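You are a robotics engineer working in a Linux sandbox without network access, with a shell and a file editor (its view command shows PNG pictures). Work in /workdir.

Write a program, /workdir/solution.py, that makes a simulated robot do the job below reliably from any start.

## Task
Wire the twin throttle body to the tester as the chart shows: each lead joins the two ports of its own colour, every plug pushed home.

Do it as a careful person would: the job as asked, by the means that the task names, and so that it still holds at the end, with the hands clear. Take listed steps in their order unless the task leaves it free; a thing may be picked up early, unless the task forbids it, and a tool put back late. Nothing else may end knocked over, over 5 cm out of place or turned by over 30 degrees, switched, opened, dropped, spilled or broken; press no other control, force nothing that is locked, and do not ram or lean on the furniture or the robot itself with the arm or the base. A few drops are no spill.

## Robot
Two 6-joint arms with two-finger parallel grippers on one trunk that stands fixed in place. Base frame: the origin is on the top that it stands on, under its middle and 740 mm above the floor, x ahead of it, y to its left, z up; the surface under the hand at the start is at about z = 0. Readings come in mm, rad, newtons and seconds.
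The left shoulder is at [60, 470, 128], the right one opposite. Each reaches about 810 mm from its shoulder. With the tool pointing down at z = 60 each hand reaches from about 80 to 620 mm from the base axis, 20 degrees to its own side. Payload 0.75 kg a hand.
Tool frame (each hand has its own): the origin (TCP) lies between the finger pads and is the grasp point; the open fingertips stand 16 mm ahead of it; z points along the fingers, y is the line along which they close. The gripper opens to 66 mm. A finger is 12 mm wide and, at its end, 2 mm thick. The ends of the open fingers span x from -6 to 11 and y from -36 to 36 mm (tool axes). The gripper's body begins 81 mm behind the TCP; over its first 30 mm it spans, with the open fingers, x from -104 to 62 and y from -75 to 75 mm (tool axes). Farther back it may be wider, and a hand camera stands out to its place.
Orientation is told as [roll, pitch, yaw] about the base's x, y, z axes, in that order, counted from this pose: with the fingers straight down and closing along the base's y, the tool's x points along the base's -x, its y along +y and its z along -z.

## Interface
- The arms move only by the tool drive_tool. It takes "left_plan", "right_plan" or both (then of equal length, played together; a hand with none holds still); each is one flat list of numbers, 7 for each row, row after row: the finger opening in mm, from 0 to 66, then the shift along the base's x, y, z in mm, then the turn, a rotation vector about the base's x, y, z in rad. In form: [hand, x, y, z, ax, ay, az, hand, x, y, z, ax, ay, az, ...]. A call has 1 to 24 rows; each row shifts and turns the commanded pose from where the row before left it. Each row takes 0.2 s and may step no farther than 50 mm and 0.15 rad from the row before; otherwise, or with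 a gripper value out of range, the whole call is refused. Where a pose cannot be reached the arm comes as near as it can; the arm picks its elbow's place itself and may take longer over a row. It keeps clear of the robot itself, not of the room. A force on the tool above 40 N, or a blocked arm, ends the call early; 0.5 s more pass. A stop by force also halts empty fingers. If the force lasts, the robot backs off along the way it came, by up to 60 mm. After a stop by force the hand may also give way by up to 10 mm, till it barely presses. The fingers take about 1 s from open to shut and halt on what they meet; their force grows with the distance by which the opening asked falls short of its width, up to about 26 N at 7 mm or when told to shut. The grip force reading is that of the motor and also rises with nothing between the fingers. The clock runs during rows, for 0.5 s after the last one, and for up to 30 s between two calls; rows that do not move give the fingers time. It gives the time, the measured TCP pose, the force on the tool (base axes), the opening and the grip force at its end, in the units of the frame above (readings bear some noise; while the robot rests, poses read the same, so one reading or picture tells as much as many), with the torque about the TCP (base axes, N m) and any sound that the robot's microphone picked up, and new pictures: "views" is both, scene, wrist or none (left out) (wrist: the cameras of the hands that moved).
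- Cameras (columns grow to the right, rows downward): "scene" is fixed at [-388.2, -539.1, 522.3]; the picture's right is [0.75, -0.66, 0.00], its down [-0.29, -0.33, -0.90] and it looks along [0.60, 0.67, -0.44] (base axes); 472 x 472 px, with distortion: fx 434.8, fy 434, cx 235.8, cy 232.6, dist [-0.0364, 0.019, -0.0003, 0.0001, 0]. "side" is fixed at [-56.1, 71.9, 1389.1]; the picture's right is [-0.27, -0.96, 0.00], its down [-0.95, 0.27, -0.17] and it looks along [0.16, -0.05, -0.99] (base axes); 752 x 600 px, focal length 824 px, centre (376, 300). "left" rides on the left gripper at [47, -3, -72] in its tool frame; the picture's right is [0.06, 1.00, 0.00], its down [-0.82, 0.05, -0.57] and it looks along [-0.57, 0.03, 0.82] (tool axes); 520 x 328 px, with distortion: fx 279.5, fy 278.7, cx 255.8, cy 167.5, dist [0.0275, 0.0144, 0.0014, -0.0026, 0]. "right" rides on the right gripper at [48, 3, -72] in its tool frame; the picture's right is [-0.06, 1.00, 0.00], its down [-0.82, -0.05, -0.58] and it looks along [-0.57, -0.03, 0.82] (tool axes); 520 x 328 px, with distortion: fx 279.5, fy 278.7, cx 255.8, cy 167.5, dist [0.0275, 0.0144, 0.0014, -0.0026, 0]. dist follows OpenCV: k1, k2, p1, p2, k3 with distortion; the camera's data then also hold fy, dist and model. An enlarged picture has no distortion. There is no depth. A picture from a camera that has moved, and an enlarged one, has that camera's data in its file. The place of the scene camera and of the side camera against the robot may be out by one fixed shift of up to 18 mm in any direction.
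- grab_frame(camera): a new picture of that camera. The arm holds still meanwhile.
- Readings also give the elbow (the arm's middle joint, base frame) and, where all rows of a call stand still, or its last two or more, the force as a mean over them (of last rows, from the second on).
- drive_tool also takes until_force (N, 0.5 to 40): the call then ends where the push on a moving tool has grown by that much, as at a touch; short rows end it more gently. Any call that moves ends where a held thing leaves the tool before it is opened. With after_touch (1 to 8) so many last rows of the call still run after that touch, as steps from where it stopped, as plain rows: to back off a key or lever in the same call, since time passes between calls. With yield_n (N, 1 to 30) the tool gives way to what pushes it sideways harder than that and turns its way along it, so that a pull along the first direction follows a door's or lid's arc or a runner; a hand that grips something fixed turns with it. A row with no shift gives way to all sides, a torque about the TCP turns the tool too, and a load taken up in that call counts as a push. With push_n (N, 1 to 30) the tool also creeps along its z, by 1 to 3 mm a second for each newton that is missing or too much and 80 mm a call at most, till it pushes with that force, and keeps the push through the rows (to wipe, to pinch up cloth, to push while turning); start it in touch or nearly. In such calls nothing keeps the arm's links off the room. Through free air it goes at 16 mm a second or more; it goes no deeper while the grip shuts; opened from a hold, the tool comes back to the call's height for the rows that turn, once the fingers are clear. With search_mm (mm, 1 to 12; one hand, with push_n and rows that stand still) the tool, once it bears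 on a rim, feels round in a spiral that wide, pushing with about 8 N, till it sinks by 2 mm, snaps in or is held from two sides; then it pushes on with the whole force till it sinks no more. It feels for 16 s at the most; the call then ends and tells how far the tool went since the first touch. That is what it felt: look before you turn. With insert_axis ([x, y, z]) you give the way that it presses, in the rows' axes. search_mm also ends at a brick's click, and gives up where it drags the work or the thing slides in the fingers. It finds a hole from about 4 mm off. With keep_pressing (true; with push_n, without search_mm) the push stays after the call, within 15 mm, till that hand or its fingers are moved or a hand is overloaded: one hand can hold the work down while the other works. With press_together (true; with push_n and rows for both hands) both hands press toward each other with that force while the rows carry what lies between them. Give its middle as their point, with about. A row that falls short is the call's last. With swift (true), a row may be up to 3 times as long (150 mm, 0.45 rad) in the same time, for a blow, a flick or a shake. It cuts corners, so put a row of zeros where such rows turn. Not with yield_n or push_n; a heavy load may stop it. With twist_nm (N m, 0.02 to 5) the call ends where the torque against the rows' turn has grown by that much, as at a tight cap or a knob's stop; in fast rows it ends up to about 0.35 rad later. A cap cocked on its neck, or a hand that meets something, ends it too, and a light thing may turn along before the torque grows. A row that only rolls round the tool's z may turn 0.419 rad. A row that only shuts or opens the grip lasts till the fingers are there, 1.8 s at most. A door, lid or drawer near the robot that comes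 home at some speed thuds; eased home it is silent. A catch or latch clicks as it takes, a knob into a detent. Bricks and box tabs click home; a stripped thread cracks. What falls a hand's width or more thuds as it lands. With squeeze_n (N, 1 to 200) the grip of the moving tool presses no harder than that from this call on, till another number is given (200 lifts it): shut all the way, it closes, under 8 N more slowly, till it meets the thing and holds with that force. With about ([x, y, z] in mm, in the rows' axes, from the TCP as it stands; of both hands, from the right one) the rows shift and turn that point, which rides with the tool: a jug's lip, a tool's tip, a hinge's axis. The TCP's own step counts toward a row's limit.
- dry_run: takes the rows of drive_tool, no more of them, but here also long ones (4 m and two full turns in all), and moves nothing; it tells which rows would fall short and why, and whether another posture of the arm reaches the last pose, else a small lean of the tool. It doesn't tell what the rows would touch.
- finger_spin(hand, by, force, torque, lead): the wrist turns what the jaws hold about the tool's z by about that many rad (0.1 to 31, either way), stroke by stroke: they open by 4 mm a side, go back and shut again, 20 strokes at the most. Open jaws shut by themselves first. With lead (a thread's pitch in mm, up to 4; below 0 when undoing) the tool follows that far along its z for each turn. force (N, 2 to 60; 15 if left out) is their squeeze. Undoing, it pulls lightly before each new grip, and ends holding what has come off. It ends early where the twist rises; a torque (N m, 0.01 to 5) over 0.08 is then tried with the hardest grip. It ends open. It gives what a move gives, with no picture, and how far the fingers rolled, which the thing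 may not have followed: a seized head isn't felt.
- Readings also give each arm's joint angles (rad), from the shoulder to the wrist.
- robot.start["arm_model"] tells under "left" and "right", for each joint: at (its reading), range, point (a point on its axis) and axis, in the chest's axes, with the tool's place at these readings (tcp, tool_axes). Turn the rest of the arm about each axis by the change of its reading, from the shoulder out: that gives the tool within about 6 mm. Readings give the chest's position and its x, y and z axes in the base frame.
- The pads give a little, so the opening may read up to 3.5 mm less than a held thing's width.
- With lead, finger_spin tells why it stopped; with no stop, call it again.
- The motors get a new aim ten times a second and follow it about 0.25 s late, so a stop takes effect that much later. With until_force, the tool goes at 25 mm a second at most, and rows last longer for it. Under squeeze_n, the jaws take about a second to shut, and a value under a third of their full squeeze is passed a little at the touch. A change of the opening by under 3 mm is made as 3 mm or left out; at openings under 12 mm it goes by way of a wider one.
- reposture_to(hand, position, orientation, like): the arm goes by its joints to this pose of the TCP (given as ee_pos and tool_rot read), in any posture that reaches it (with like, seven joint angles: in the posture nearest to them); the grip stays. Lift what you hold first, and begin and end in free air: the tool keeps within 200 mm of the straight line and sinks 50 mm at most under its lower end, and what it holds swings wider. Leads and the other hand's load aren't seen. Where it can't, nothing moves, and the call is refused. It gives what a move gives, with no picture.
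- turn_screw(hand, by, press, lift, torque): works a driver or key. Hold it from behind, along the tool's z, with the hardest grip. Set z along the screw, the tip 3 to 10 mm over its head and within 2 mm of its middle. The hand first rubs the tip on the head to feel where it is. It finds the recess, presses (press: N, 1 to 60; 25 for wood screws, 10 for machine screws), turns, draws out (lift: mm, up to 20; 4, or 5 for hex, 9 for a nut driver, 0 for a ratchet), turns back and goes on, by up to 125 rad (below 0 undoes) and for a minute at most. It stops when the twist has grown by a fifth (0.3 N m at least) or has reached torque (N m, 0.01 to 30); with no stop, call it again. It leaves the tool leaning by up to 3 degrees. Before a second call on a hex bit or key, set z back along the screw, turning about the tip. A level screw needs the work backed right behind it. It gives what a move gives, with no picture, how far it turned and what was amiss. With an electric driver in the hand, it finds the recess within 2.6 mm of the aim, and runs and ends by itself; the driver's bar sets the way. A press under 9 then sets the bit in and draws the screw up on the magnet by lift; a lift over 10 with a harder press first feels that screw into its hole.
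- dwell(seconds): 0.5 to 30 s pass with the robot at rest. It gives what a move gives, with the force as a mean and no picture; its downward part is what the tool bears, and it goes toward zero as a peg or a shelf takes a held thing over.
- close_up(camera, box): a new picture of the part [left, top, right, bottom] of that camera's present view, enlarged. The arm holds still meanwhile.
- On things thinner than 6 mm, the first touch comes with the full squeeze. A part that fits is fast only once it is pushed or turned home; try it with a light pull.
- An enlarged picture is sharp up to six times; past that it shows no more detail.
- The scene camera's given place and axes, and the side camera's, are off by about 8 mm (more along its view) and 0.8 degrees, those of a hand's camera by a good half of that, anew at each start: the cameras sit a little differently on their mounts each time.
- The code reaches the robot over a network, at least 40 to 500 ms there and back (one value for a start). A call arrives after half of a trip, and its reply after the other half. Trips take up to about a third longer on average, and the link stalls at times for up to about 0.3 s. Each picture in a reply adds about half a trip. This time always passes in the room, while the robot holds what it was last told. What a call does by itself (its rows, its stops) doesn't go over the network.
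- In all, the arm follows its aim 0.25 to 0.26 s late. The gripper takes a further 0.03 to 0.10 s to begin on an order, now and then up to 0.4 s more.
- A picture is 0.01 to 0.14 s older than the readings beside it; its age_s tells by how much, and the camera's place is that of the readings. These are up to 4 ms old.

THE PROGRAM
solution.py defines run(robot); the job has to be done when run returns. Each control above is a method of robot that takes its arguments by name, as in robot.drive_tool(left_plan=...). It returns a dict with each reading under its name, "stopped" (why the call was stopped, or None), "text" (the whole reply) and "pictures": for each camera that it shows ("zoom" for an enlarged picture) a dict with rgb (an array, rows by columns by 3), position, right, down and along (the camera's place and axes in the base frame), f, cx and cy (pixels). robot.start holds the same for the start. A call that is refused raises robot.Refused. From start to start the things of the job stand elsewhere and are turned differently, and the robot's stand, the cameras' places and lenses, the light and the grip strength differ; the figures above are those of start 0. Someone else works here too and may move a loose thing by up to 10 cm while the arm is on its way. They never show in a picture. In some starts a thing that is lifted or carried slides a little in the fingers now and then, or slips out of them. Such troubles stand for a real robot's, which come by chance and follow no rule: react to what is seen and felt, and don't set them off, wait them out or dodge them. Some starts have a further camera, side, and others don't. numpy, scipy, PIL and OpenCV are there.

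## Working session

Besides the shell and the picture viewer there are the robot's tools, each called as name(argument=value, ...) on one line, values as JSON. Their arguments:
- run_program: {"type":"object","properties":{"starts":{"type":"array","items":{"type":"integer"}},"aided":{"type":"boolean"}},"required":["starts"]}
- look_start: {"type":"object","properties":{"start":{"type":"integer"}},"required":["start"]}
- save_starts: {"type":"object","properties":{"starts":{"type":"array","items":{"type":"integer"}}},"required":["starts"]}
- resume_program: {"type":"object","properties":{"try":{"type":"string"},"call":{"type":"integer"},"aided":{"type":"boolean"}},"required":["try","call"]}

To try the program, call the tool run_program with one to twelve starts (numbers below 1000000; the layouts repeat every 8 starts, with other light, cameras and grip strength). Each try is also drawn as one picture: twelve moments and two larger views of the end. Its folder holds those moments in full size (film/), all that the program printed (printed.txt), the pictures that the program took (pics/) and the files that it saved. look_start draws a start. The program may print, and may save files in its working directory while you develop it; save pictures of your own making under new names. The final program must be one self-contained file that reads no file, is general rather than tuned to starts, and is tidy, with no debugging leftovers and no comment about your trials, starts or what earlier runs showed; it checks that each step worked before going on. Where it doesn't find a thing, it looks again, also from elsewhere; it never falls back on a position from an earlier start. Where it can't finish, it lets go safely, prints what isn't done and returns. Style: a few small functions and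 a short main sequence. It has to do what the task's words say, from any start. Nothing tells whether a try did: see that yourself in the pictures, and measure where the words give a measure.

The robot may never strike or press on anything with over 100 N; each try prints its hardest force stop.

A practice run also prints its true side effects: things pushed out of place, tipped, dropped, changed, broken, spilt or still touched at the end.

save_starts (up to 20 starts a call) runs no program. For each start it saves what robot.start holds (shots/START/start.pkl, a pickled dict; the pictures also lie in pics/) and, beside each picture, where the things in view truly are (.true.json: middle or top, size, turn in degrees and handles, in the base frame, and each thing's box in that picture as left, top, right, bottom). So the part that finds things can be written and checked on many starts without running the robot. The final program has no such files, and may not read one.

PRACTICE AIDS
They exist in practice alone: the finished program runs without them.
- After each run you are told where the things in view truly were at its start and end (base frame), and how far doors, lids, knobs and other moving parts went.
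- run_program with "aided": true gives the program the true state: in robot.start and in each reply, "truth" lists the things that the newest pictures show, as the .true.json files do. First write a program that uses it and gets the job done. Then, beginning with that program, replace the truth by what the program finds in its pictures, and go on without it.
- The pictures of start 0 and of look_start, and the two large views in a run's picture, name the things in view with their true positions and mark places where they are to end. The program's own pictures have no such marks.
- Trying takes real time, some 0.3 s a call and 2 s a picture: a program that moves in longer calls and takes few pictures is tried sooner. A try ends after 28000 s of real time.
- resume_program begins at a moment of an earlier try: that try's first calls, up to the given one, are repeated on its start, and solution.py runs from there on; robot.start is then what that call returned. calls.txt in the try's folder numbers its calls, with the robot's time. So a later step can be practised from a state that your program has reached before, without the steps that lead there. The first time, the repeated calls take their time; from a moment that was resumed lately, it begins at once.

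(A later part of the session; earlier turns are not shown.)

run_program(starts=[36,37,39,40,41,42,43,47,48,49])

```text
start 36: the program ran to its end; ended at 1423 s after 827 calls; force stops 0; side effects: none; picture: runs/026_start36/film.png
truly, at the start (base frame, mm): test lead middle [75.0, 213.0, 5.0]; test plug middle [195.0, 292.0, 8.0], turned -64.0 degrees; test plug middle [200.0, 248.0, 8.0], turned -65.0 degrees; test lead middle [-3.0, 111.0, 3.0]; test plug middle [139.0, 105.0, 8.0], turned -98.0 degrees; test plug middle [119.0, 75.0, 8.0], turned -91.0 degrees; test lead middle [119.0, 162.0, 7.0]; test plug middle [253.0, 201.0, 8.0], turned -82.0 degrees; test plug middle [253.0, 160.0, 8.0], turned -86.0 degrees; test lead middle [81.0, -156.0, 3.0]; test plug middle [218.0, -151.0, 8.0], turned -97.0 degrees; test plug middle [213.0, -195.0, 8.0], turned -97.0 degrees; test lead middle [112.0, 123.0, 4.0]; test plug middle [241.0, 71.0, 8.0], turned -121.0 degrees; test plug middle [215.0, 36.0, 8.0], turned -120.0 degrees; wiring chart middle [538.0, 141.0, 133.0], turned -78.0 degrees
truly, at the end (base frame, mm): test lead middle [178.0, 138.0, 25.0]; test plug middle [269.0, 314.0, 55.0], turned -89.0 degrees; test plug middle [269.0, -30.0, 54.0], turned -91.0 degrees; test lead middle [156.0, 131.0, 23.0]; test plug middle [268.0, 270.0, 55.0], turned -89.0 degrees; test plug middle [269.0, 15.0, 54.0], turned -90.0 degrees; test lead middle [172.0, 81.0, 29.0]; test plug middle [269.0, 225.0, 55.0], turned -90.0 degrees; test plug middle [269.0, -75.0, 55.0], turned -91.0 degrees; test lead middle [174.0, 11.0, 30.0]; test plug middle [268.0, 179.0, 55.0], turned -89.0 degrees; test plug middle [269.0, -164.0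, 55.0], turned -92.0 degrees; test lead middle [181.0, 52.0, 32.0]; test plug middle [269.0, 135.0, 55.0], turned 89.0 degrees; test plug middle [269.0, -119.0, 55.0], turned -91.0 degrees
Setback: another cord lies with the yellow one between the fingers
Setback: the fingers missed the orange plug
All plugs are home.

start 37: the program ran to its end; ended at 1709 s after 990 calls; force stops 0; side effects: none; picture: runs/026_start37/film.png
truly, at the start (base frame, mm): test lead middle [210.0, 268.0, 3.0]; test plug middle [339.0, 314.0, 8.0], turned -80.0 degrees; test plug middle [347.0, 271.0, 8.0], turned -80.0 degrees; test lead middle [42.0, -171.0, 3.0]; test plug middle [146.0, -83.0, 8.0], turned -59.0 degrees; test plug middle [169.0, -121.0, 8.0], turned -59.0 degrees; test lead middle [122.0, 84.0, 4.0]; test plug middle [258.0, 101.0, 8.0], turned -91.0 degrees; test plug middle [257.0, 61.0, 8.0], turned -95.0 degrees; test lead middle [31.0, -270.0, 3.0]; test plug middle [138.0, -184.0, 8.0], turned -60.0 degrees; test plug middle [159.0, -222.0, 8.0], turned -60.0 degrees; test lead middle [121.0, 64.0, 6.0]; test plug middle [249.0, 3.0, 8.0], turned -117.0 degrees; test plug middle [213.0, -31.0, 8.0], turned -124.0 degrees; wiring chart middle [529.0, 31.0, 133.0], turned -97.0 degrees
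truly, at the end (base frame, mm): test lead middle [178.0, 41.0, 32.0]; test plug middle [269.0, 215.0, 55.0], turned -89.0 degrees; test plug middle [269.0, -130.0, 55.0], turned -90.0 degrees; test lead middle [158.0, 39.0, 20.0]; test plug middle [269.0, 170.0, 55.0], turned -89.0 degrees; test plug middle [269.0, -85.0, 55.0], turned -90.0 degrees; test lead middle [173.0, -42.0, 23.0]; test plug middle [269.0, 124.0, 55.0], turned -89.0 degrees; test plug middle [269.0, -175.0, 55.0], turned -90.0 degrees; test lead middle [176.0, -92.0, 29.0]; test plug middle [269.0, 79.0, 55.0], turned -88.0 degrees; test plug middle [269.0, -264.0, 55.0], turned -91.0 degrees; test lead middle [182.0, -73.0, 31.0]; test plug middle [269.0, 35.0, 55.0], turned 91.0 degrees; test plug middle [269.0, -219.0, 55.0], turned 88.0 degrees
Setback: the fingers missed the orange plug
Setback: another cord lies with the orange one between the fingers
Setback: another cord lies with the orange one between the fingers
Setback: another cord lies with the red one between the fingers
Setback: another cord lies with the red one between the fingers
All plugs are home.

start 39: the program ran to its end; ended at 1206 s after 766 calls; force stops 0; side effects: none; picture: runs/026_start39/film.png
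truly, at the start (base frame, mm): test lead middle [114.0, 162.0, 3.0]; test plug middle [250.0, 148.0, 8.0], turned -105.0 degrees; test plug middle [239.0, 106.0, 8.0], turned -105.0 degrees; test lead middle [5.0, -176.0, 4.0]; test plug middle [137.0, -130.0, 8.0], turned -80.0 degrees; test plug middle [140.0, -185.0, 9.0], turned -85.0 degrees; test lead middle [56.0, -74.0, 3.0]; test plug middle [169.0, 4.0, 8.0], turned -64.0 degrees; test plug middle [188.0, -36.0, 8.0], turned -64.0 degrees; test lead middle [89.0, -251.0, 4.0]; test plug middle [220.0, -304.0, 8.0], turned -115.0 degrees; test plug middle [191.0, -334.0, 8.0], turned -115.0 degrees; test lead middle [110.0, -189.0, 3.0]; test plug middle [236.0, -138.0, 8.0], turned -75.0 degrees; test plug middle [247.0, -181.0, 8.0], turned -78.0 degrees; wiring chart middle [515.0, -132.0, 133.0], turned -82.0 degrees
truly, at the end (base frame, mm): test lead middle [174.0, -61.0, 31.0]; test plug middle [269.0, 114.0, 55.0], turned -89.0 degrees; test plug middle [269.0, -230.0, 54.0], turned -92.0 degrees; test lead middle [161.0, -63.0, 25.0]; test plug middle [269.0, 70.0, 56.0], turned -90.0 degrees; test plug middle [269.0, -185.0, 55.0], turned -90.0 degrees; test lead middle [170.0, -115.0, 31.0]; test plug middle [268.0, 25.0, 55.0], turned -90.0 degrees; test plug middle [268.0, -274.0, 55.0], turned -92.0 degrees; test lead middle [178.0, -195.0, 34.0]; test plug middle [269.0, -20.0, 55.0], turned -89.0 degrees; test plug middle [269.0, -365.0, 55.0], turned -91.0 degrees; test lead middle [156.0, -193.0, 23.0]; test plug middle [269.0, -65.0, 55.0], turned -90.0 degrees; test plug middle [269.0, -320.0, 55.0], turned -91.0 degrees; wiring chart middle [515.0, -132.0, 133.0], turned -82.0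 degrees
Setback: another cord lies with the yellow one between the fingers
All plugs are home.

start 40: the program ran to its end; ended at 1399 s after 729 calls; force stops 0; side effects: none; picture: runs/026_start40/film.png
truly, at the start (base frame, mm): test lead middle [181.0, 232.0, 4.0]; test plug middle [289.0, 306.0, 8.0], turned -55.0 degrees; test plug middle [314.0, 270.0, 8.0], turned -56.0 degrees; test lead middle [128.0, -215.0, 3.0]; test plug middle [224.0, -117.0, 8.0], turned -54.0 degrees; test plug middle [250.0, -152.0, 8.0], turned -54.0 degrees; test lead middle [50.0, 184.0, 4.0]; test plug middle [181.0, 224.0, 8.0], turned -82.0 degrees; test plug middle [187.0, 181.0, 8.0], turned -84.0 degrees; test lead middle [-26.0, -149.0, 2.0]; test plug middle [109.0, -129.0, 8.0], turned -91.0 degrees; test plug middle [108.0, -173.0, 8.0], turned -91.0 degrees; test lead middle [117.0, 148.0, 3.0]; test plug middle [254.0, 119.0, 8.0], turned -112.0 degrees; test plug middle [231.0, 80.0, 8.0], turned -105.0 degrees; wiring chart middle [612.0, 103.0, 133.0], turned -93.0 degrees
truly, at the end (base frame, mm): test lead middle [193.0, 39.0, 49.0]; test plug middle [269.0, 215.0, 55.0], turned -90.0 degrees; test plug middle [269.0, -129.0, 55.0], turned 91.0 degrees; test lead middle [173.0, 26.0, 20.0]; test plug middle [269.0, 170.0, 54.0], turned -89.0 degrees; test plug middle [268.0, -85.0, 55.0], turned -90.0 degrees; test lead middle [190.0, -28.0, 41.0]; test plug middle [269.0, 125.0, 55.0], turned -89.0 degrees; test plug middle [269.0, -175.0, 55.0], turned -91.0 degrees; test lead middle [176.0, -93.0, 33.0]; test plug middle [269.0, 79.0, 55.0], turned -88.0 degrees; test plug middle [269.0, -264.0, 55.0], turned -92.0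 degrees; test lead middle [157.0, -84.0, 25.0]; test plug middle [269.0, 35.0, 55.0], turned -90.0 degrees; test plug middle [269.0, -220.0, 55.0], turned -90.0 degrees
All plugs are home.

start 41: the program ran to its end; ended at 1031 s after 632 calls; force stops 0; side effects: none; picture: runs/026_start41/film.png
truly, at the start (base frame, mm): test lead middle [123.0, 184.0, 3.0]; test plug middle [258.0, 161.0, 8.0], turned -109.0 degrees; test plug middle [244.0, 120.0, 8.0], turned -109.0 degrees; test lead middle [23.0, -236.0, 4.0]; test plug middle [161.0, -203.0, 8.0], turned -82.0 degrees; test plug middle [153.0, -232.0, 8.0], turned -84.0 degrees; test lead middle [89.0, -108.0, 4.0]; test plug middle [193.0, -18.0, 8.0], turned -59.0 degrees; test plug middle [217.0, -58.0, 8.0], turned -55.0 degrees; test lead middle [133.0, -240.0, 11.0]; test plug middle [258.0, -266.0, 8.0], turned 83.0 degrees; test plug middle [256.0, -306.0, 8.0], turned 61.0 degrees; test lead middle [55.0, -144.0, 3.0]; test plug middle [192.0, -113.0, 8.0], turned -85.0 degrees; test plug middle [189.0, -167.0, 8.0], turned -93.0 degrees; wiring chart middle [556.0, -96.0, 133.0], turned -85.0 degrees
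truly, at the end (base frame, mm): test lead middle [178.0, -59.0, 32.0]; test plug middle [269.0, 115.0, 56.0], turned -90.0 degrees; test plug middle [269.0, -230.0, 55.0], turned -91.0 degrees; test lead middle [186.0, -78.0, 23.0]; test plug middle [269.0, 70.0, 54.0], turned -88.0 degrees; test plug middle [269.0, -185.0, 55.0], turned -90.0 degrees; test lead middle [188.0, -113.0, 28.0]; test plug middle [269.0, 24.0, 54.0], turned -88.0 degrees; test plug middle [268.0, -275.0, 54.0], turned -91.0 degrees; test lead middle [190.0, -188.0, 32.0]; test plug middle [269.0, -20.0, 55.0], turned 90.0 degrees; test plug middle [268.0, -364.0, 55.0], turned -93.0 degrees; test lead middle [177.0, -184.0, 25.0]; test plug middle [269.0, -66.0, 55.0], turned -88.0 degrees; test plug middle [269.0, -320.0, 55.0], turned -91.0 degrees
All plugs are home.

start 42: the program ran to its end; ended at 1138 s after 715 calls; force stops 0; side effects: none; picture: runs/026_start42/film.png
truly, at the start (base frame, mm): test lead middle [119.0, 260.0, 3.0]; test plug middle [252.0, 295.0, 8.0], turned -84.0 degrees; test plug middle [256.0, 252.0, 8.0], turned -84.0 degrees; test lead middle [119.0, -101.0, 3.0]; test plug middle [215.0, -4.0, 8.0], turned -54.0 degrees; test plug middle [241.0, -40.0, 8.0], turned -54.0 degrees; test lead middle [73.0, 146.0, 4.0]; test plug middle [203.0, 193.0, 8.0], turned -79.0 degrees; test plug middle [209.0, 154.0, 8.0], turned -80.0 degrees; test lead middle [37.0, -177.0, 4.0]; test plug middle [165.0, -128.0, 8.0], turned -77.0 degrees; test plug middle [175.0, -171.0, 8.0], turned -79.0 degrees; test lead middle [57.0, 92.0, 4.0]; test plug middle [190.0, 93.0, 8.0], turned -101.0 degrees; test plug middle [189.0, 48.0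, 8.0], turned -101.0 degrees; wiring chart middle [577.0, 221.0, 133.0], turned -93.0 degrees
truly, at the end (base frame, mm): test lead middle [187.0, 134.0, 29.0]; test plug middle [269.0, 314.0, 55.0], turned -89.0 degrees; test plug middle [269.0, -30.0, 55.0], turned -91.0 degrees; test lead middle [156.0, 142.0, 24.0]; test plug middle [269.0, 270.0, 55.0], turned -89.0 degrees; test plug middle [269.0, 15.0, 55.0], turned -90.0 degrees; test lead middle [198.0, 72.0, 35.0]; test plug middle [269.0, 225.0, 55.0], turned -90.0 degrees; test plug middle [268.0, -75.0, 55.0], turned 88.0 degrees; test lead middle [176.0, 10.0, 30.0]; test plug middle [269.0, 180.0, 55.0], turned -89.0 degrees; test plug middle [269.0, -165.0, 55.0], turned -90.0 degrees; test lead middle [157.0, 0.0, 25.0]; test plug middle [269.0, 135.0, 55.0], turned -90.0 degrees; test plug middle [269.0, -120.0, 55.0], turned -91.0 degrees
Setback: the left hand has met something
All plugs are home.

start 43: the program ran to its end; ended at 1127 s after 683 calls; force stops 0; side effects: none; picture: runs/026_start43/film.png
truly, at the start (base frame, mm): test lead middle [90.0, 288.0, 3.0]; test plug middle [219.0, 240.0, 8.0], turned -120.0 degrees; test plug middle [197.0, 202.0, 8.0], turned -120.0 degrees; test lead middle [19.0, -118.0, 3.0]; test plug middle [153.0, -90.0, 8.0], turned -88.0 degrees; test plug middle [155.0, -134.0, 8.0], turned -88.0 degrees; test lead middle [98.0, 124.0, 3.0]; test plug middle [235.0, 129.0, 8.0], turned -97.0 degrees; test plug middle [229.0, 85.0, 8.0], turned -97.0 degrees; test lead middle [-16.0, -229.0, 2.0]; test plug middle [110.0, -175.0, 8.0], turned -77.0 degrees; test plug middle [120.0, -218.0, 8.0], turned -77.0 degrees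; test lead middle [121.0, -100.0, 4.0]; test plug middle [257.0, -78.0, 8.0], turned -90.0 degrees; test plug middle [257.0, -122.0, 8.0], turned -90.0 degrees; wiring chart middle [579.0, 26.0, 133.0], turned -104.0 degrees
truly, at the end (base frame, mm): test lead middle [180.0, 40.0, 26.0]; test plug middle [269.0, 214.0, 55.0], turned -88.0 degrees; test plug middle [269.0, -130.0, 54.0], turned -89.0 degrees; test lead middle [155.0, 42.0, 27.0]; test plug middle [269.0, 170.0, 55.0], turned -89.0 degrees; test plug middle [268.0, -85.0, 56.0], turned -91.0 degrees; test lead middle [177.0, -12.0, 23.0]; test plug middle [269.0, 125.0, 55.0], turned -90.0 degrees; test plug middle [269.0, -174.0, 54.0], turned -91.0 degrees; test lead middle [175.0, -92.0, 35.0]; test plug middle [269.0, 80.0, 55.0], turned -89.0 degrees; test plug middle [269.0, -265.0, 56.0], turned -91.0 degrees; test lead middle [156.0, -90.0, 23.0]; test plug middle [269.0, 35.0, 54.0], turned -89.0 degrees; test plug middle [269.0, -220.0, 55.0], turned -91.0 degrees
Setback: the right hand has met something
All plugs are home.

start 47: the program ran to its end; ended at 1728 s after 877 calls; force stops 0; side effects: none; picture: runs/026_start47/film.png
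truly, at the start (base frame, mm): test lead middle [114.0, 162.0, 3.0]; test plug middle [250.0, 148.0, 8.0], turned -105.0 degrees; test plug middle [239.0, 106.0, 8.0], turned -105.0 degrees; test lead middle [5.0, -176.0, 4.0]; test plug middle [137.0, -130.0, 8.0], turned -80.0 degrees; test plug middle [140.0, -185.0, 9.0], turned -85.0 degrees; test lead middle [56.0, -74.0, 3.0]; test plug middle [169.0, 4.0, 8.0], turned -64.0 degrees; test plug middle [188.0, -36.0, 8.0], turned -64.0 degrees; test lead middle [89.0, -251.0, 4.0]; test plug middle [220.0, -304.0, 8.0], turned -115.0 degrees; test plug middle [191.0, -334.0, 8.0], turned -115.0 degrees; test lead middle [110.0, -189.0, 3.0]; test plug middle [236.0, -138.0, 8.0], turned -75.0 degrees; test plug middle [247.0, -181.0, 8.0], turned -77.0 degrees; wiring chart middle [515.0, -132.0, 133.0], turned -82.0 degrees
truly, at the end (base frame, mm): test lead middle [180.0, -56.0, 32.0]; test plug middle [269.0, 115.0, 55.0], turned -89.0 degrees; test plug middle [269.0, -229.0, 55.0], turned -91.0 degrees; test lead middle [192.0, -62.0, 36.0]; test plug middle [269.0, 70.0, 55.0], turned -93.0 degrees; test plug middle [268.0, -184.0, 55.0], turned -91.0 degrees; test lead middle [169.0, -135.0, 29.0]; test plug middle [269.0, 25.0, 55.0], turned -90.0 degrees; test plug middle [269.0, -275.0, 54.0], turned -90.0 degrees; test lead middle [175.0, -186.0, 29.0]; test plug middle [269.0, -20.0, 55.0], turned -89.0 degrees; test plug middle [269.0, -364.0, 55.0], turned -92.0 degrees; test lead middle [160.0, -187.0, 24.0]; test plug middle [269.0, -65.0, 55.0], turned -90.0 degrees; test plug middle [270.0, -320.0, 55.0], turned -91.0 degrees; wiring chart middle [515.0, -132.0, 133.0], turned -82.0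 degrees
Setback: another cord lies with the yellow one between the fingers
Setback: another cord lies with the yellow one between the fingers
Setback: the right hand has met something
Setback: the yellow plug has slipped
Setback: the yellow plug has slipped
All plugs are home.

start 48: the program ran to its end; ended at 1393 s after 822 calls; force stops 0; side effects: none; picture: runs/026_start48/film.png
truly, at the start (base frame, mm): test lead middle [181.0, 232.0, 4.0]; test plug middle [289.0, 306.0, 8.0], turned -55.0 degrees; test plug middle [314.0, 270.0, 8.0], turned -56.0 degrees; test lead middle [128.0, -215.0, 3.0]; test plug middle [224.0, -117.0, 8.0], turned -54.0 degrees; test plug middle [250.0, -152.0, 8.0], turned -54.0 degrees; test lead middle [50.0, 184.0, 4.0]; test plug middle [181.0, 224.0, 8.0], turned -82.0 degrees; test plug middle [187.0, 181.0, 8.0], turned -84.0 degrees; test lead middle [-26.0, -149.0, 2.0]; test plug middle [109.0, -129.0, 8.0], turned -91.0 degrees; test plug middle [108.0, -173.0, 8.0], turned -91.0 degrees; test lead middle [117.0, 148.0, 3.0]; test plug middle [254.0, 119.0, 8.0], turned -112.0 degrees; test plug middle [231.0, 80.0, 8.0], turned -105.0 degrees; wiring chart middle [612.0, 103.0, 133.0], turned -93.0 degrees
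truly, at the end (base frame, mm): test lead middle [190.0, 40.0, 47.0]; test plug middle [268.0, 215.0, 56.0], turned -90.0 degrees; test plug middle [269.0, -130.0, 55.0], turned 92.0 degrees; test lead middle [162.0, 21.0, 22.0]; test plug middle [269.0, 170.0, 54.0], turned -89.0 degrees; test plug middle [268.0, -86.0, 54.0], turned -88.0 degrees; test lead middle [188.0, -27.0, 38.0]; test plug middle [268.0, 125.0, 55.0], turned -89.0 degrees; test plug middle [268.0, -174.0, 55.0], turned -91.0 degrees; test lead middle [203.0, -90.0, 44.0]; test plug middle [269.0, -265.0, 55.0], turned -91.0 degrees; test plug middle [269.0, 79.0, 55.0], turned -82.0 degrees; test lead middle [155.0, -100.0, 23.0]; test plug middle [269.0, 35.0, 54.0], turned -90.0 degrees; test plug middle [269.0, -220.0, 54.0], turned -90.0 degrees
Setback: the fingers missed the white plug
Setback: the fingers missed the white plug
All plugs are home.

start 49: the program ran to its end; ended at 1525 s after 924 calls; force stops 0; side effects: none; picture: runs/026_start49/film.png
truly, at the start (base frame, mm): test lead middle [123.0, 184.0, 3.0]; test plug middle [258.0, 161.0, 8.0], turned -109.0 degrees; test plug middle [244.0, 120.0, 8.0], turned -109.0 degrees; test lead middle [24.0, -236.0, 4.0]; test plug middle [161.0, -203.0, 8.0], turned -82.0 degrees; test plug middle [153.0, -232.0, 8.0], turned -84.0 degrees; test lead middle [89.0, -108.0, 4.0]; test plug middle [193.0, -18.0, 8.0], turned -59.0 degrees; test plug middle [217.0, -57.0, 8.0], turned -55.0 degrees; test lead middle [133.0, -240.0, 11.0]; test plug middle [258.0, -266.0, 8.0], turned 83.0 degrees; test plug middle [256.0, -306.0, 8.0], turned 61.0 degrees; test lead middle [55.0, -144.0, 3.0];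 test plug middle [192.0, -113.0, 8.0], turned -85.0 degrees; test plug middle [189.0, -167.0, 8.0], turned -93.0 degrees
truly, at the end (base frame, mm): test lead middle [179.0, -64.0, 35.0]; test plug middle [269.0, 115.0, 56.0], turned -89.0 degrees; test plug middle [269.0, -230.0, 55.0], turned -90.0 degrees; test lead middle [184.0, -81.0, 34.0]; test plug middle [269.0, 69.0, 55.0], turned -87.0 degrees; test plug middle [269.0, -185.0, 54.0], turned -89.0 degrees; test lead middle [184.0, -112.0, 28.0]; test plug middle [269.0, 25.0, 55.0], turned -89.0 degrees; test plug middle [269.0, -274.0, 55.0], turned -91.0 degrees; test lead middle [198.0, -185.0, 40.0]; test plug middle [268.0, -20.0, 55.0], turned 91.0 degrees; test plug middle [269.0, -364.0, 55.0], turned 89.0 degrees; test lead middle [193.0, -174.0, 35.0]; test plug middle [268.0, -66.0, 55.0], turned -87.0 degrees; test plug middle [269.0, -319.0, 55.0], turned -93.0 degrees
Setback: another cord lies with the yellow one between the fingers
Setback: another cord lies with the yellow one between the fingers
Setback: another cord lies with the yellow one between the fingers
Setback: the left hand has met something
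All plugs are home.
```

```bash
cd /workdir/dev; ls; wc -l vis.py arm.py job.py dbg.py; cat vis.py
```

```text
arm.py
base.py
boot_test.py
calls.py
cord_test.py
dbg.py
e4.py
e5.py
e6.py
e7.py
e8.py
ed.py
enter_stat.py
exp1.py
exp2.py
exp3.py
exp4.py
exp5.py
exp6.py
force_stat.py
fr.py
fr2.py
job.py
lay.py
lens_test.py
lines.py
mk.sh
model6.py
mont.py
old
pick.py
plan_test.py
q.py
refit_test.py
scan_test.py
seg.sh
show.py
sight_test.py
stat.py
summ.py
t1.py
t10.py
t11.py
t12.py
t2.py
t3.py
t4.py
t5.py
t6.py
t7.py
t8.py
t9.py
thread_stat.py
tops.py
util.py
v1
v2
v3
v4
v5
v6
v7
views6.pkl
vis.py
  346 vis.py
  225 arm.py
  591 job.py
   31 dbg.py
 1193 total
"""Wires the twin throttle body to the tester. Lengths are in mm, angles in rad, forces in N.

A pose is a point p and a rotation F (R for a hand). A plug's pose lies on its front face with x
along the pin; a port's pose lies on its face with x into the hole: at home the two coincide.
"""
from contextlib import suppress
from dataclasses import dataclass, field
from itertools import permutations, product

import cv2
import numpy as np
from numpy.linalg import norm
from scipy.optimize import least_squares
from scipy.spatial.transform import Rotation

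COLOURS = ("red", "orange", "yellow", "green", "white")
CHART = {"throttle body": ("red", "yellow", "green", "white", "orange"),
         "tester": ("yellow", "red", "green", "orange", "white")}
PORT_PITCH, PORT_HEIGHT = 45.0, 55.0
PLUG_RADIUS, PIN_LENGTH, LEAD_LENGTH = 8.0, 12.0, 450.0


class Setback(Exception):
    """A step didn't work."""


@dataclass(eq=False)
class Plug:
    colour: str
    p: np.ndarray
    F: np.ndarray
    score: float = 1.0

    @property
    def middle(self):
        return self.p - 15 * self.F[:, 0]


@dataclass(eq=False)
class Port:
    panel: str
    colour: str
    p: np.ndarray
    F: np.ndarray
    arm: object
    state: str = "empty"
    tries: int = 0
    pushes: int = 0
    misses: list = field(default_factory=list)     # where the plug lay, and how far behind its front it was tried


# ---------------------------------------------------------------- geometry

def turn(v):
    return Rotation.from_rotvec(v).as_matrix()


def rotvec(R):
    return Rotation.from_matrix(R).as_rotvec()


def euler(*angles):
    return Rotation.from_euler("xyz", angles).as_matrix()


def heading(F):
    return np.arctan2(F[1, 0], F[0, 0])


def hand(pitch=0.0, yaw=0.0, roll=0.0):
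    """A hand pointing down, its fingers swung forward by pitch and to the left by roll."""
    return euler(roll, -pitch, yaw) @ np.diag([-1.0, 1.0, -1.0])


def unit(v):
    return v / norm(v, axis=-1, keepdims=True)


def grid(*axes):
    return np.array(list(product(*axes)), float)


def around(p, F, xs, half_width):
    return p + grid(xs, (-half_width, half_width), (0,)) @ F.T


# ---------------------------------------------------------------- outlines
# An outline has one row for each point: its place, its tangent and the kind of its edge.

STEP, GROOVE, HOLE = range(3)
CIRCLE = np.linspace(0, 2 * np.pi, 48, endpoint=False)


def line(a, b, n):
    a, b = np.array(a, float), np.array(b, float)
    return np.c_[a + np.outer((np.arange(n) + 0.5) / n, b - a), np.tile([*unit(b - a), STEP], (n, 1))]


def arc(x, r, angles, kind=STEP):
    s, c, one = np.sin(angles), np.cos(angles), np.ones(len(angles))
    return np.c_[x * one, r * s, r * c, 0 * one, c, -s, kind * one]


def plug_outline(eye):
    up, distance = np.arctan2(eye[1], eye[2]), max(np.hypot(eye[1], eye[2]), PLUG_RADIUS)
    top, rim = up + np.linspace(-1.1, 1.1, 12), np.arccos(PLUG_RADIUS / distance)
    parts = [arc(x, PLUG_RADIUS, top, GROOVE) for x in (-6.4, -10.4, -14.4)]
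    for angle in (up - rim, up + rim):
        side = np.array([1, np.sin(angle), np.cos(angle)])
        parts += [line(side * [-2, 8, 8], side * [-28, 8, 8], 20), line(side * [-32.8, 4.5, 4.5], side * [-41.6, 3, 3], 6)]
    chamfer = eye[0] + distance * np.cos(top - up) > 7
    parts += [arc(0, 7, top[chamfer]), arc(-1, 8, top[~chamfer]), arc(-41.6, 2 if eye[0] < -42 else 3, top[1::2])]
    if eye[0] < -35:
        parts.append(arc(-30.8, 4.8, top[1::2]))
    return np.vstack(parts)


def disc_outline(_eye):
    return np.vstack([arc(0, 13.75, CIRCLE), arc(-0.35, 4.2, CIRCLE[::2], HOLE)])


def cube_outline(eye):
    corners = np.vstack([signs * ([10.7, 12, 12] - 1.5 * (1 - np.eye(3))) + [10.7, 0, 0] for signs in grid(*[(-1, 1)] * 3)])
    along = unit(-eye)
    across = unit(np.cross(along, [0, 0, 1]))
    flat = (corners - eye) @ np.array([across, np.cross(along, across), along]).T
    hull = corners[cv2.convexHull((flat[:, :2] / flat[:, 2:]).astype(np.float32), returnPoints=False)[:, 0]]
    edges = [line(a, b, 11) for a, b in zip(hull, np.roll(hull, 1, 0)) if norm(b - a) > 5]
    return np.vstack(edges + [arc(-0.35, 4.2, CIRCLE[::2], HOLE)])


PORT_OUTLINE = {"throttle body": cube_outline, "tester": disc_outline}


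# ---------------------------------------------------------------- pictures

class View:
    def __init__(self, picture):
        self.rgb, self.eye = picture["rgb"].astype(np.float32), np.array(picture["position"])
        self.axes = np.array([picture[name] for name in ("right", "down", "along")])
        self.f, self.centre = picture["f"], np.array([picture["cx"], picture["cy"]])
        self.size = np.array(self.rgb.shape[1::-1])

    def project(self, points):
        local = (points - self.eye) @ self.axes.T
        return self.centre + self.f * local[..., :2] / np.maximum(local[..., 2:], 1.0)

    def ray(self, px):
        return unit((px - self.centre) / self.f @ self.axes[:2] + self.axes[2])


def sample(image, px):
    flat = px.reshape(-1, px.shape[-2], 2).astype(np.float32)
    parts = [cv2.remap(image, flat[i:i + 30000], None, cv2.INTER_LINEAR, borderMode=cv2.BORDER_REPLICATE)
             for i in range(0, len(flat), 30000)]
    return np.concatenate(parts).reshape(px.shape[:-1] + image.shape[2:])


def colour_masks(view):
    """Masks of the leads' colours, the table and dark things, and the table's brightness."""
    hue, sat, val = cv2.split(cv2.cvtColor(cv2.GaussianBlur(view.rgb, (0, 0), 0.6) / 255, cv2.COLOR_RGB2HSV))
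    bluish = (hue > 180) & (hue < 250)
    table = bluish & (sat > 0.2) & (val > 0.25)
    level, tint = (np.median(val[table]), np.median(sat[table])) if table.mean() > 0.05 else (0.55, 0.45)
    vivid = (sat > 0.42) & (val > 0.55 * level)
    amber = np.where(val > 0.97, 46, 38)
    white = (sat < np.where(bluish, 0.55 * tint, 0.3)) & (val > min(1.1 * level, 0.85))
    masks = dict(table=table & ~white, white=white, dark=(val < 0.62 * level) & (sat * val < 0.22 * level),
                 red=vivid & ((hue > 335) | (hue < 12)), orange=vivid & (hue >= 12) & (hue < amber),
                 yellow=vivid & (hue >= amber) & (hue < 75), green=vivid & (hue > 100) & (hue < 172))
    return {name: mask.astype(np.float32) for name, mask in masks.items()}, level


def find_plugs(view, colours=COLOURS, height=PLUG_RADIUS):
    """Plugs that lie at this height: a coloured body with a dark boot and a cord behind it."""
    masks, found = colour_masks(view)[0], []
    table = np.stack(np.broadcast_arrays(np.arange(0, 460, 2.0)[:, None], np.arange(-520, 520, 2.0), height), -1)
    px = view.project(table)
    near_bare = cv2.blur(sample(masks["table"], px), (31, 31)) > 0.1
    turns = np.array([euler(0, 0, yaw) for yaw in CIRCLE])

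    def share(name, *offsets):
        points = spots[:, None, None] + np.vstack(offsets) @ turns[:, :, :2].transpose(0, 2, 1)
        return sample(np.pad(masks[name], 1), view.project(points) + 1).mean(-1)

    for colour in colours:
        top = sample(np.pad(masks[colour], 1), px + 1)
        spots = table[(cv2.blur(top, (9, 9)) > 0.5) & (cv2.blur(top, (25, 25)) < 0.7) & near_bare]
        if not len(spots):
            continue
        score = (0.65 * share(colour, grid(range(-12, 13, 6), (-5.5, -3, 3, 5.5)))
                 - 0.4 * share(colour, grid((-12, -4, 4, 12), (-11.5, 11.5)), grid((-22, 22), (-6, 6)))
                 + 0.2 * share("dark", grid((-20, -23), (-1, 1)))
                 - 0.1 * share("dark", grid((-21, -25), (-9, 9)))
                 + 0.15 * share(colour, grid((-31, -35, -39, -43), (-0.7, 0.7)))
                 - 0.2 * share(colour, grid((-33, -39), (-6.5, 6.5))))
        while score.max() > 0.6:
            i, j = np.unravel_index(score.argmax(), score.shape)
            found.append(Plug(colour, spots[i] + 15 * turns[j, :, 0], turns[j], score[i, j]))
            score[norm(spots - spots[i], axis=1) < 14] = 0
    return found


def follow_cord(views, plug):
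    """Places on a plug's cord: how far behind the front, and the plug's pose if the cord ran straight on from there.

    The score of that pose tells how bare the cord lies.
    """
    def share(name, points):
        return np.mean([sample(np.pad(mask[name], 1), view.project(points) + 1).mean(-1) for view, mask in zip(views, masks)], 0)

    masks, p, F = [colour_masks(view)[0] for view in views], plug.p - 46 * plug.F[:, 0], plug.F
    bends, onward = grid(np.linspace(-0.36, 0.36, 7), np.linspace(-0.5, 0.5, 21)), grid(range(-18, -3, 2), (-1.5, 0, 1.5), (0,))
    for behind in range(54, 167, 8):
        turns = np.array([euler(0, tilt - 0.8 * F[2, 0], yaw + heading(F)) for tilt, yaw in bends])
        F = turns[np.argmax(share(plug.colour, p + onward @ turns.transpose(0, 2, 1)) - 0.1 * norm(bends, axis=1))]
        p, level = p - 8 * F[:, 0], euler(0, 0, heading(F))
        if share(plug.colour, p + grid((-5, 0, 5), (0,), (0,)) @ F.T) > 0.6:
            bare = share("table", p + grid((-7, 0, 7), (-9, -6, 6, 9), (0,)) @ F.T)
            yield behind, Plug(plug.colour, p + behind * level[:, 0], level, bare)


def nearest_edges(image, px, normal, kind, span, scale):
    """How far along its normal each point's edge lies, in pixels, and how strong it is."""
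    steps = np.arange(-int(2 * span) - 1, int(2 * span) + 2) / 2

    def probe(shift):
        return sample(image, px[:, None] + (steps + shift)[:, None] * normal[:, None])

    jump, width = probe(0.8) - probe(-0.8), max(0.45 * scale, 1.5)
    groove = np.minimum(probe(width).max(-1), probe(-width).max(-1)) - probe(0).max(-1)
    edge = np.choose(kind[:, None], [norm(jump, axis=-1), groove, jump.mean(-1)])
    best = 1 + (edge * np.exp(-0.5 * (steps / span) ** 2))[:, 1:-1].argmax(1)
    a, b, c = (edge[np.arange(len(px)), best + k] for k in (-1, 0, 1))
    return steps[best] + 0.5 * np.clip(0.5 * (c - a) / np.maximum(2 * b - a - c, 1e-3), -1.5, 1.5), b


def fit_outline(view, outline, p, F, slack=(10, 0.1), reaches=(3, 2, 1.2, 0.8, 0.6, 0.6)):
    """Draws a pose onto the picture's edges; also gives the share of the outline that matches."""
    image, p0, F0 = cv2.GaussianBlur(view.rgb, (0, 0), 0.8), p, F
    stiffness = np.r_[np.repeat(slack, 3), 0.3] ** -2
    for reach in reaches:
        shape = outline((view.eye - p) @ F)
        spokes, kind = shape[:, :3] @ F.T, shape[:, 6].astype(int)
        px, scale = view.project(p + spokes), view.f / max((p - view.eye) @ view.axes[2], 30)
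        normal = unit(view.project(p + spokes + 0.1 * shape[:, 3:6] @ F.T) - px)[:, ::-1] * [-1, 1]
        span = max(reach * scale, 2.0)
        miss, strength = nearest_edges(image, px, normal, kind, span, scale)
        seen = (strength > 6) & (px > 2).all(1) & (px < view.size - 3).all(1)
        moves = [*np.eye(3), *(np.cross(axis, spokes) for axis in F.T)]
        J = np.array([((view.project(p + spokes + move / 1000) - px) * normal).sum(1) * 1000 for move in moves]
                     + [(kind == HOLE) * scale]).T
        drift, step = np.r_[p - p0, rotvec(F0.T @ F), 0], np.zeros(7)
        for tolerance in span / 4 * np.array([3, 1, 1, 1, 1, 1]):
            weight = seen * np.minimum(strength / 20, 1) * (2 / span / (1 + ((miss - J @ step) / tolerance) ** 2)) ** 2
            step = np.linalg.solve(J.T * weight @ J + np.diag(stiffness), J.T * weight @ miss - stiffness * drift)
        p, F = p + step[:3], F @ turn(step[3:6])
    return p, F, np.mean(seen & (abs(miss - J @ step) < max(0.25 * scale, 1.0)))


def best_fit(view, outline, guesses, slack, credit=lambda p, F: 1):
    fits = []
    for guess in guesses:
        p, F, match = fit_outline(view, outline, *guess, slack)
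        fits.append((p, F, match * credit(p, F)))
        if fits[-1][2] > 0.8:
            break
    return max(fits, key=lambda fit: fit[2])


def shifted(p, F, *steps):
    return [(p + F @ shift, F) for shift in sorted(grid(*steps), key=norm)]


def boot_shows(view, p, F):
    """Whether the picture is dark where this pose of a plug puts its black boot."""
    side = unit(np.cross(F[:, 0], p - view.eye))
    facing = np.array([F[:, 0], side, np.cross(F[:, 0], side)])
    boot, body = (sample(view.rgb, view.project(p + points @ facing)).max(-1)
                  for points in (grid((-33, -36, -39), (-2, 0, 2), (3,)), grid((-3, -18, -26), (-5, 0, 5), (6,))))
    return np.percentile(boot, 40) < 0.4 * np.median(body)


def refit(view, plug, slack=(6, 0.15)):
    """Corrects a plug's pose from a near picture; tells whether the plug was made out."""
    def credit(p, F):
        tipped = abs(F[2, 0] - plug.F[2, 0]) > 0.15
        return 1 - 0.06 * tipped if boot_shows(view, p, F) else 0.88 * (not tipped)

    guesses = []
    for tilt in (0, 0.35, -0.35, 0.7, -0.7):
        F = plug.F @ euler(0, tilt, 0)
        guesses += shifted(plug.middle + 15 * F[:, 0], F, range(-9, 10, 3), (-3, 0, 3) if tilt else range(-8, 9, 4), (0,))
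    p, F, plug.score = best_fit(view, plug_outline, guesses, slack, credit)
    if plug.score > 0.52:
        plug.p, plug.F = p, F
    keep('plug', view=view, p=p, F=F)  # DBG
    return plug.score > 0.52


def blobs(view, mask):
    """Patches of about a port's size, placed at the ports' height."""
    found = []
    for contour in cv2.findContours(mask.astype(np.uint8), cv2.RETR_EXTERNAL, cv2.CHAIN_APPROX_SIMPLE)[0]:
        m = cv2.moments(contour)
        if m["m00"] > 25:
            ray = view.ray(np.array([m["m10"], m["m01"]]) / m["m00"])
            p = view.eye + ray * (PORT_HEIGHT - view.eye[2]) / ray[2]
            depth = (p - view.eye) @ view.axes[2]
            if depth > 0 and 200 < p[0] < 500 and 80 < m["m00"] * (depth / view.f) ** 2 < 1600:
                found.append(p)
    return found


def find_ports(view, panel):
    """Number and place of those of a panel's ports that show in a row, in the chart's order."""
    masks, best, found = colour_masks(view)[0], [], []
    spots = [(k, p) for k, colour in enumerate(CHART[panel]) if colour != "white" for p in blobs(view, masks[colour])]
    for (i, a), (j, b) in product(spots, spots):
        step = (b - a) / max(j - i, 1)
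        if j > i + 1 and abs(norm(step) / PORT_PITCH - 1) < 0.3 and step[1] < -abs(step[0]):
            row = [(k, p) for k, p in spots if norm(a + (k - i) * step - p) < 5]
            if len(row) > max(len(best), 2):
                best, F, size = row, euler(0, 0, np.arctan2(step[0], -step[1])), norm(step) / PORT_PITCH
    for k, p in best:
        face = view.eye + (p - view.eye) / size - (0 if panel == "tester" else 10) * F[:, 0]
        face, _, match = fit_outline(view, PORT_OUTLINE[panel], face, F)
        if match > 0.8:
            found.append((k, face))
    return found


def lens_place(views, R):
    """Where a hand's camera sits in the tool's axes, from the open fingertips in its pictures."""
    light = np.sort([view.rgb.max(2) / 255 / colour_masks(view)[1] for view in views], 0)[-2]
    light = cv2.resize(np.minimum(light, 1), None, fx=4, fy=4, interpolation=cv2.INTER_CUBIC)
    _, labels, stats, _ = cv2.connectedComponentsWithStats((light < 0.66).astype(np.uint8))
    fingers = sorted(1 + np.argsort(stats[1:, cv2.CC_STAT_AREA])[-2:], key=lambda k: stats[k, cv2.CC_STAT_LEFT])
    A, b = np.zeros((3, 3)), np.zeros(3)
    for k, inward in zip(fingers, (1, -1)):
        y, x = np.nonzero(labels == k)
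        corner = np.c_[x, y][np.argsort(inward * x - y)[-12:]].mean(0)
        ray = views[-1].ray((corner - 1.5) / 4 + [0.8 * inward, -0.8]) @ R
        across = np.eye(3) - np.outer(ray, ray)
        A, b = A + across, b + across @ [6, -33 * inward, 16]
    return np.linalg.solve(A, b)
```

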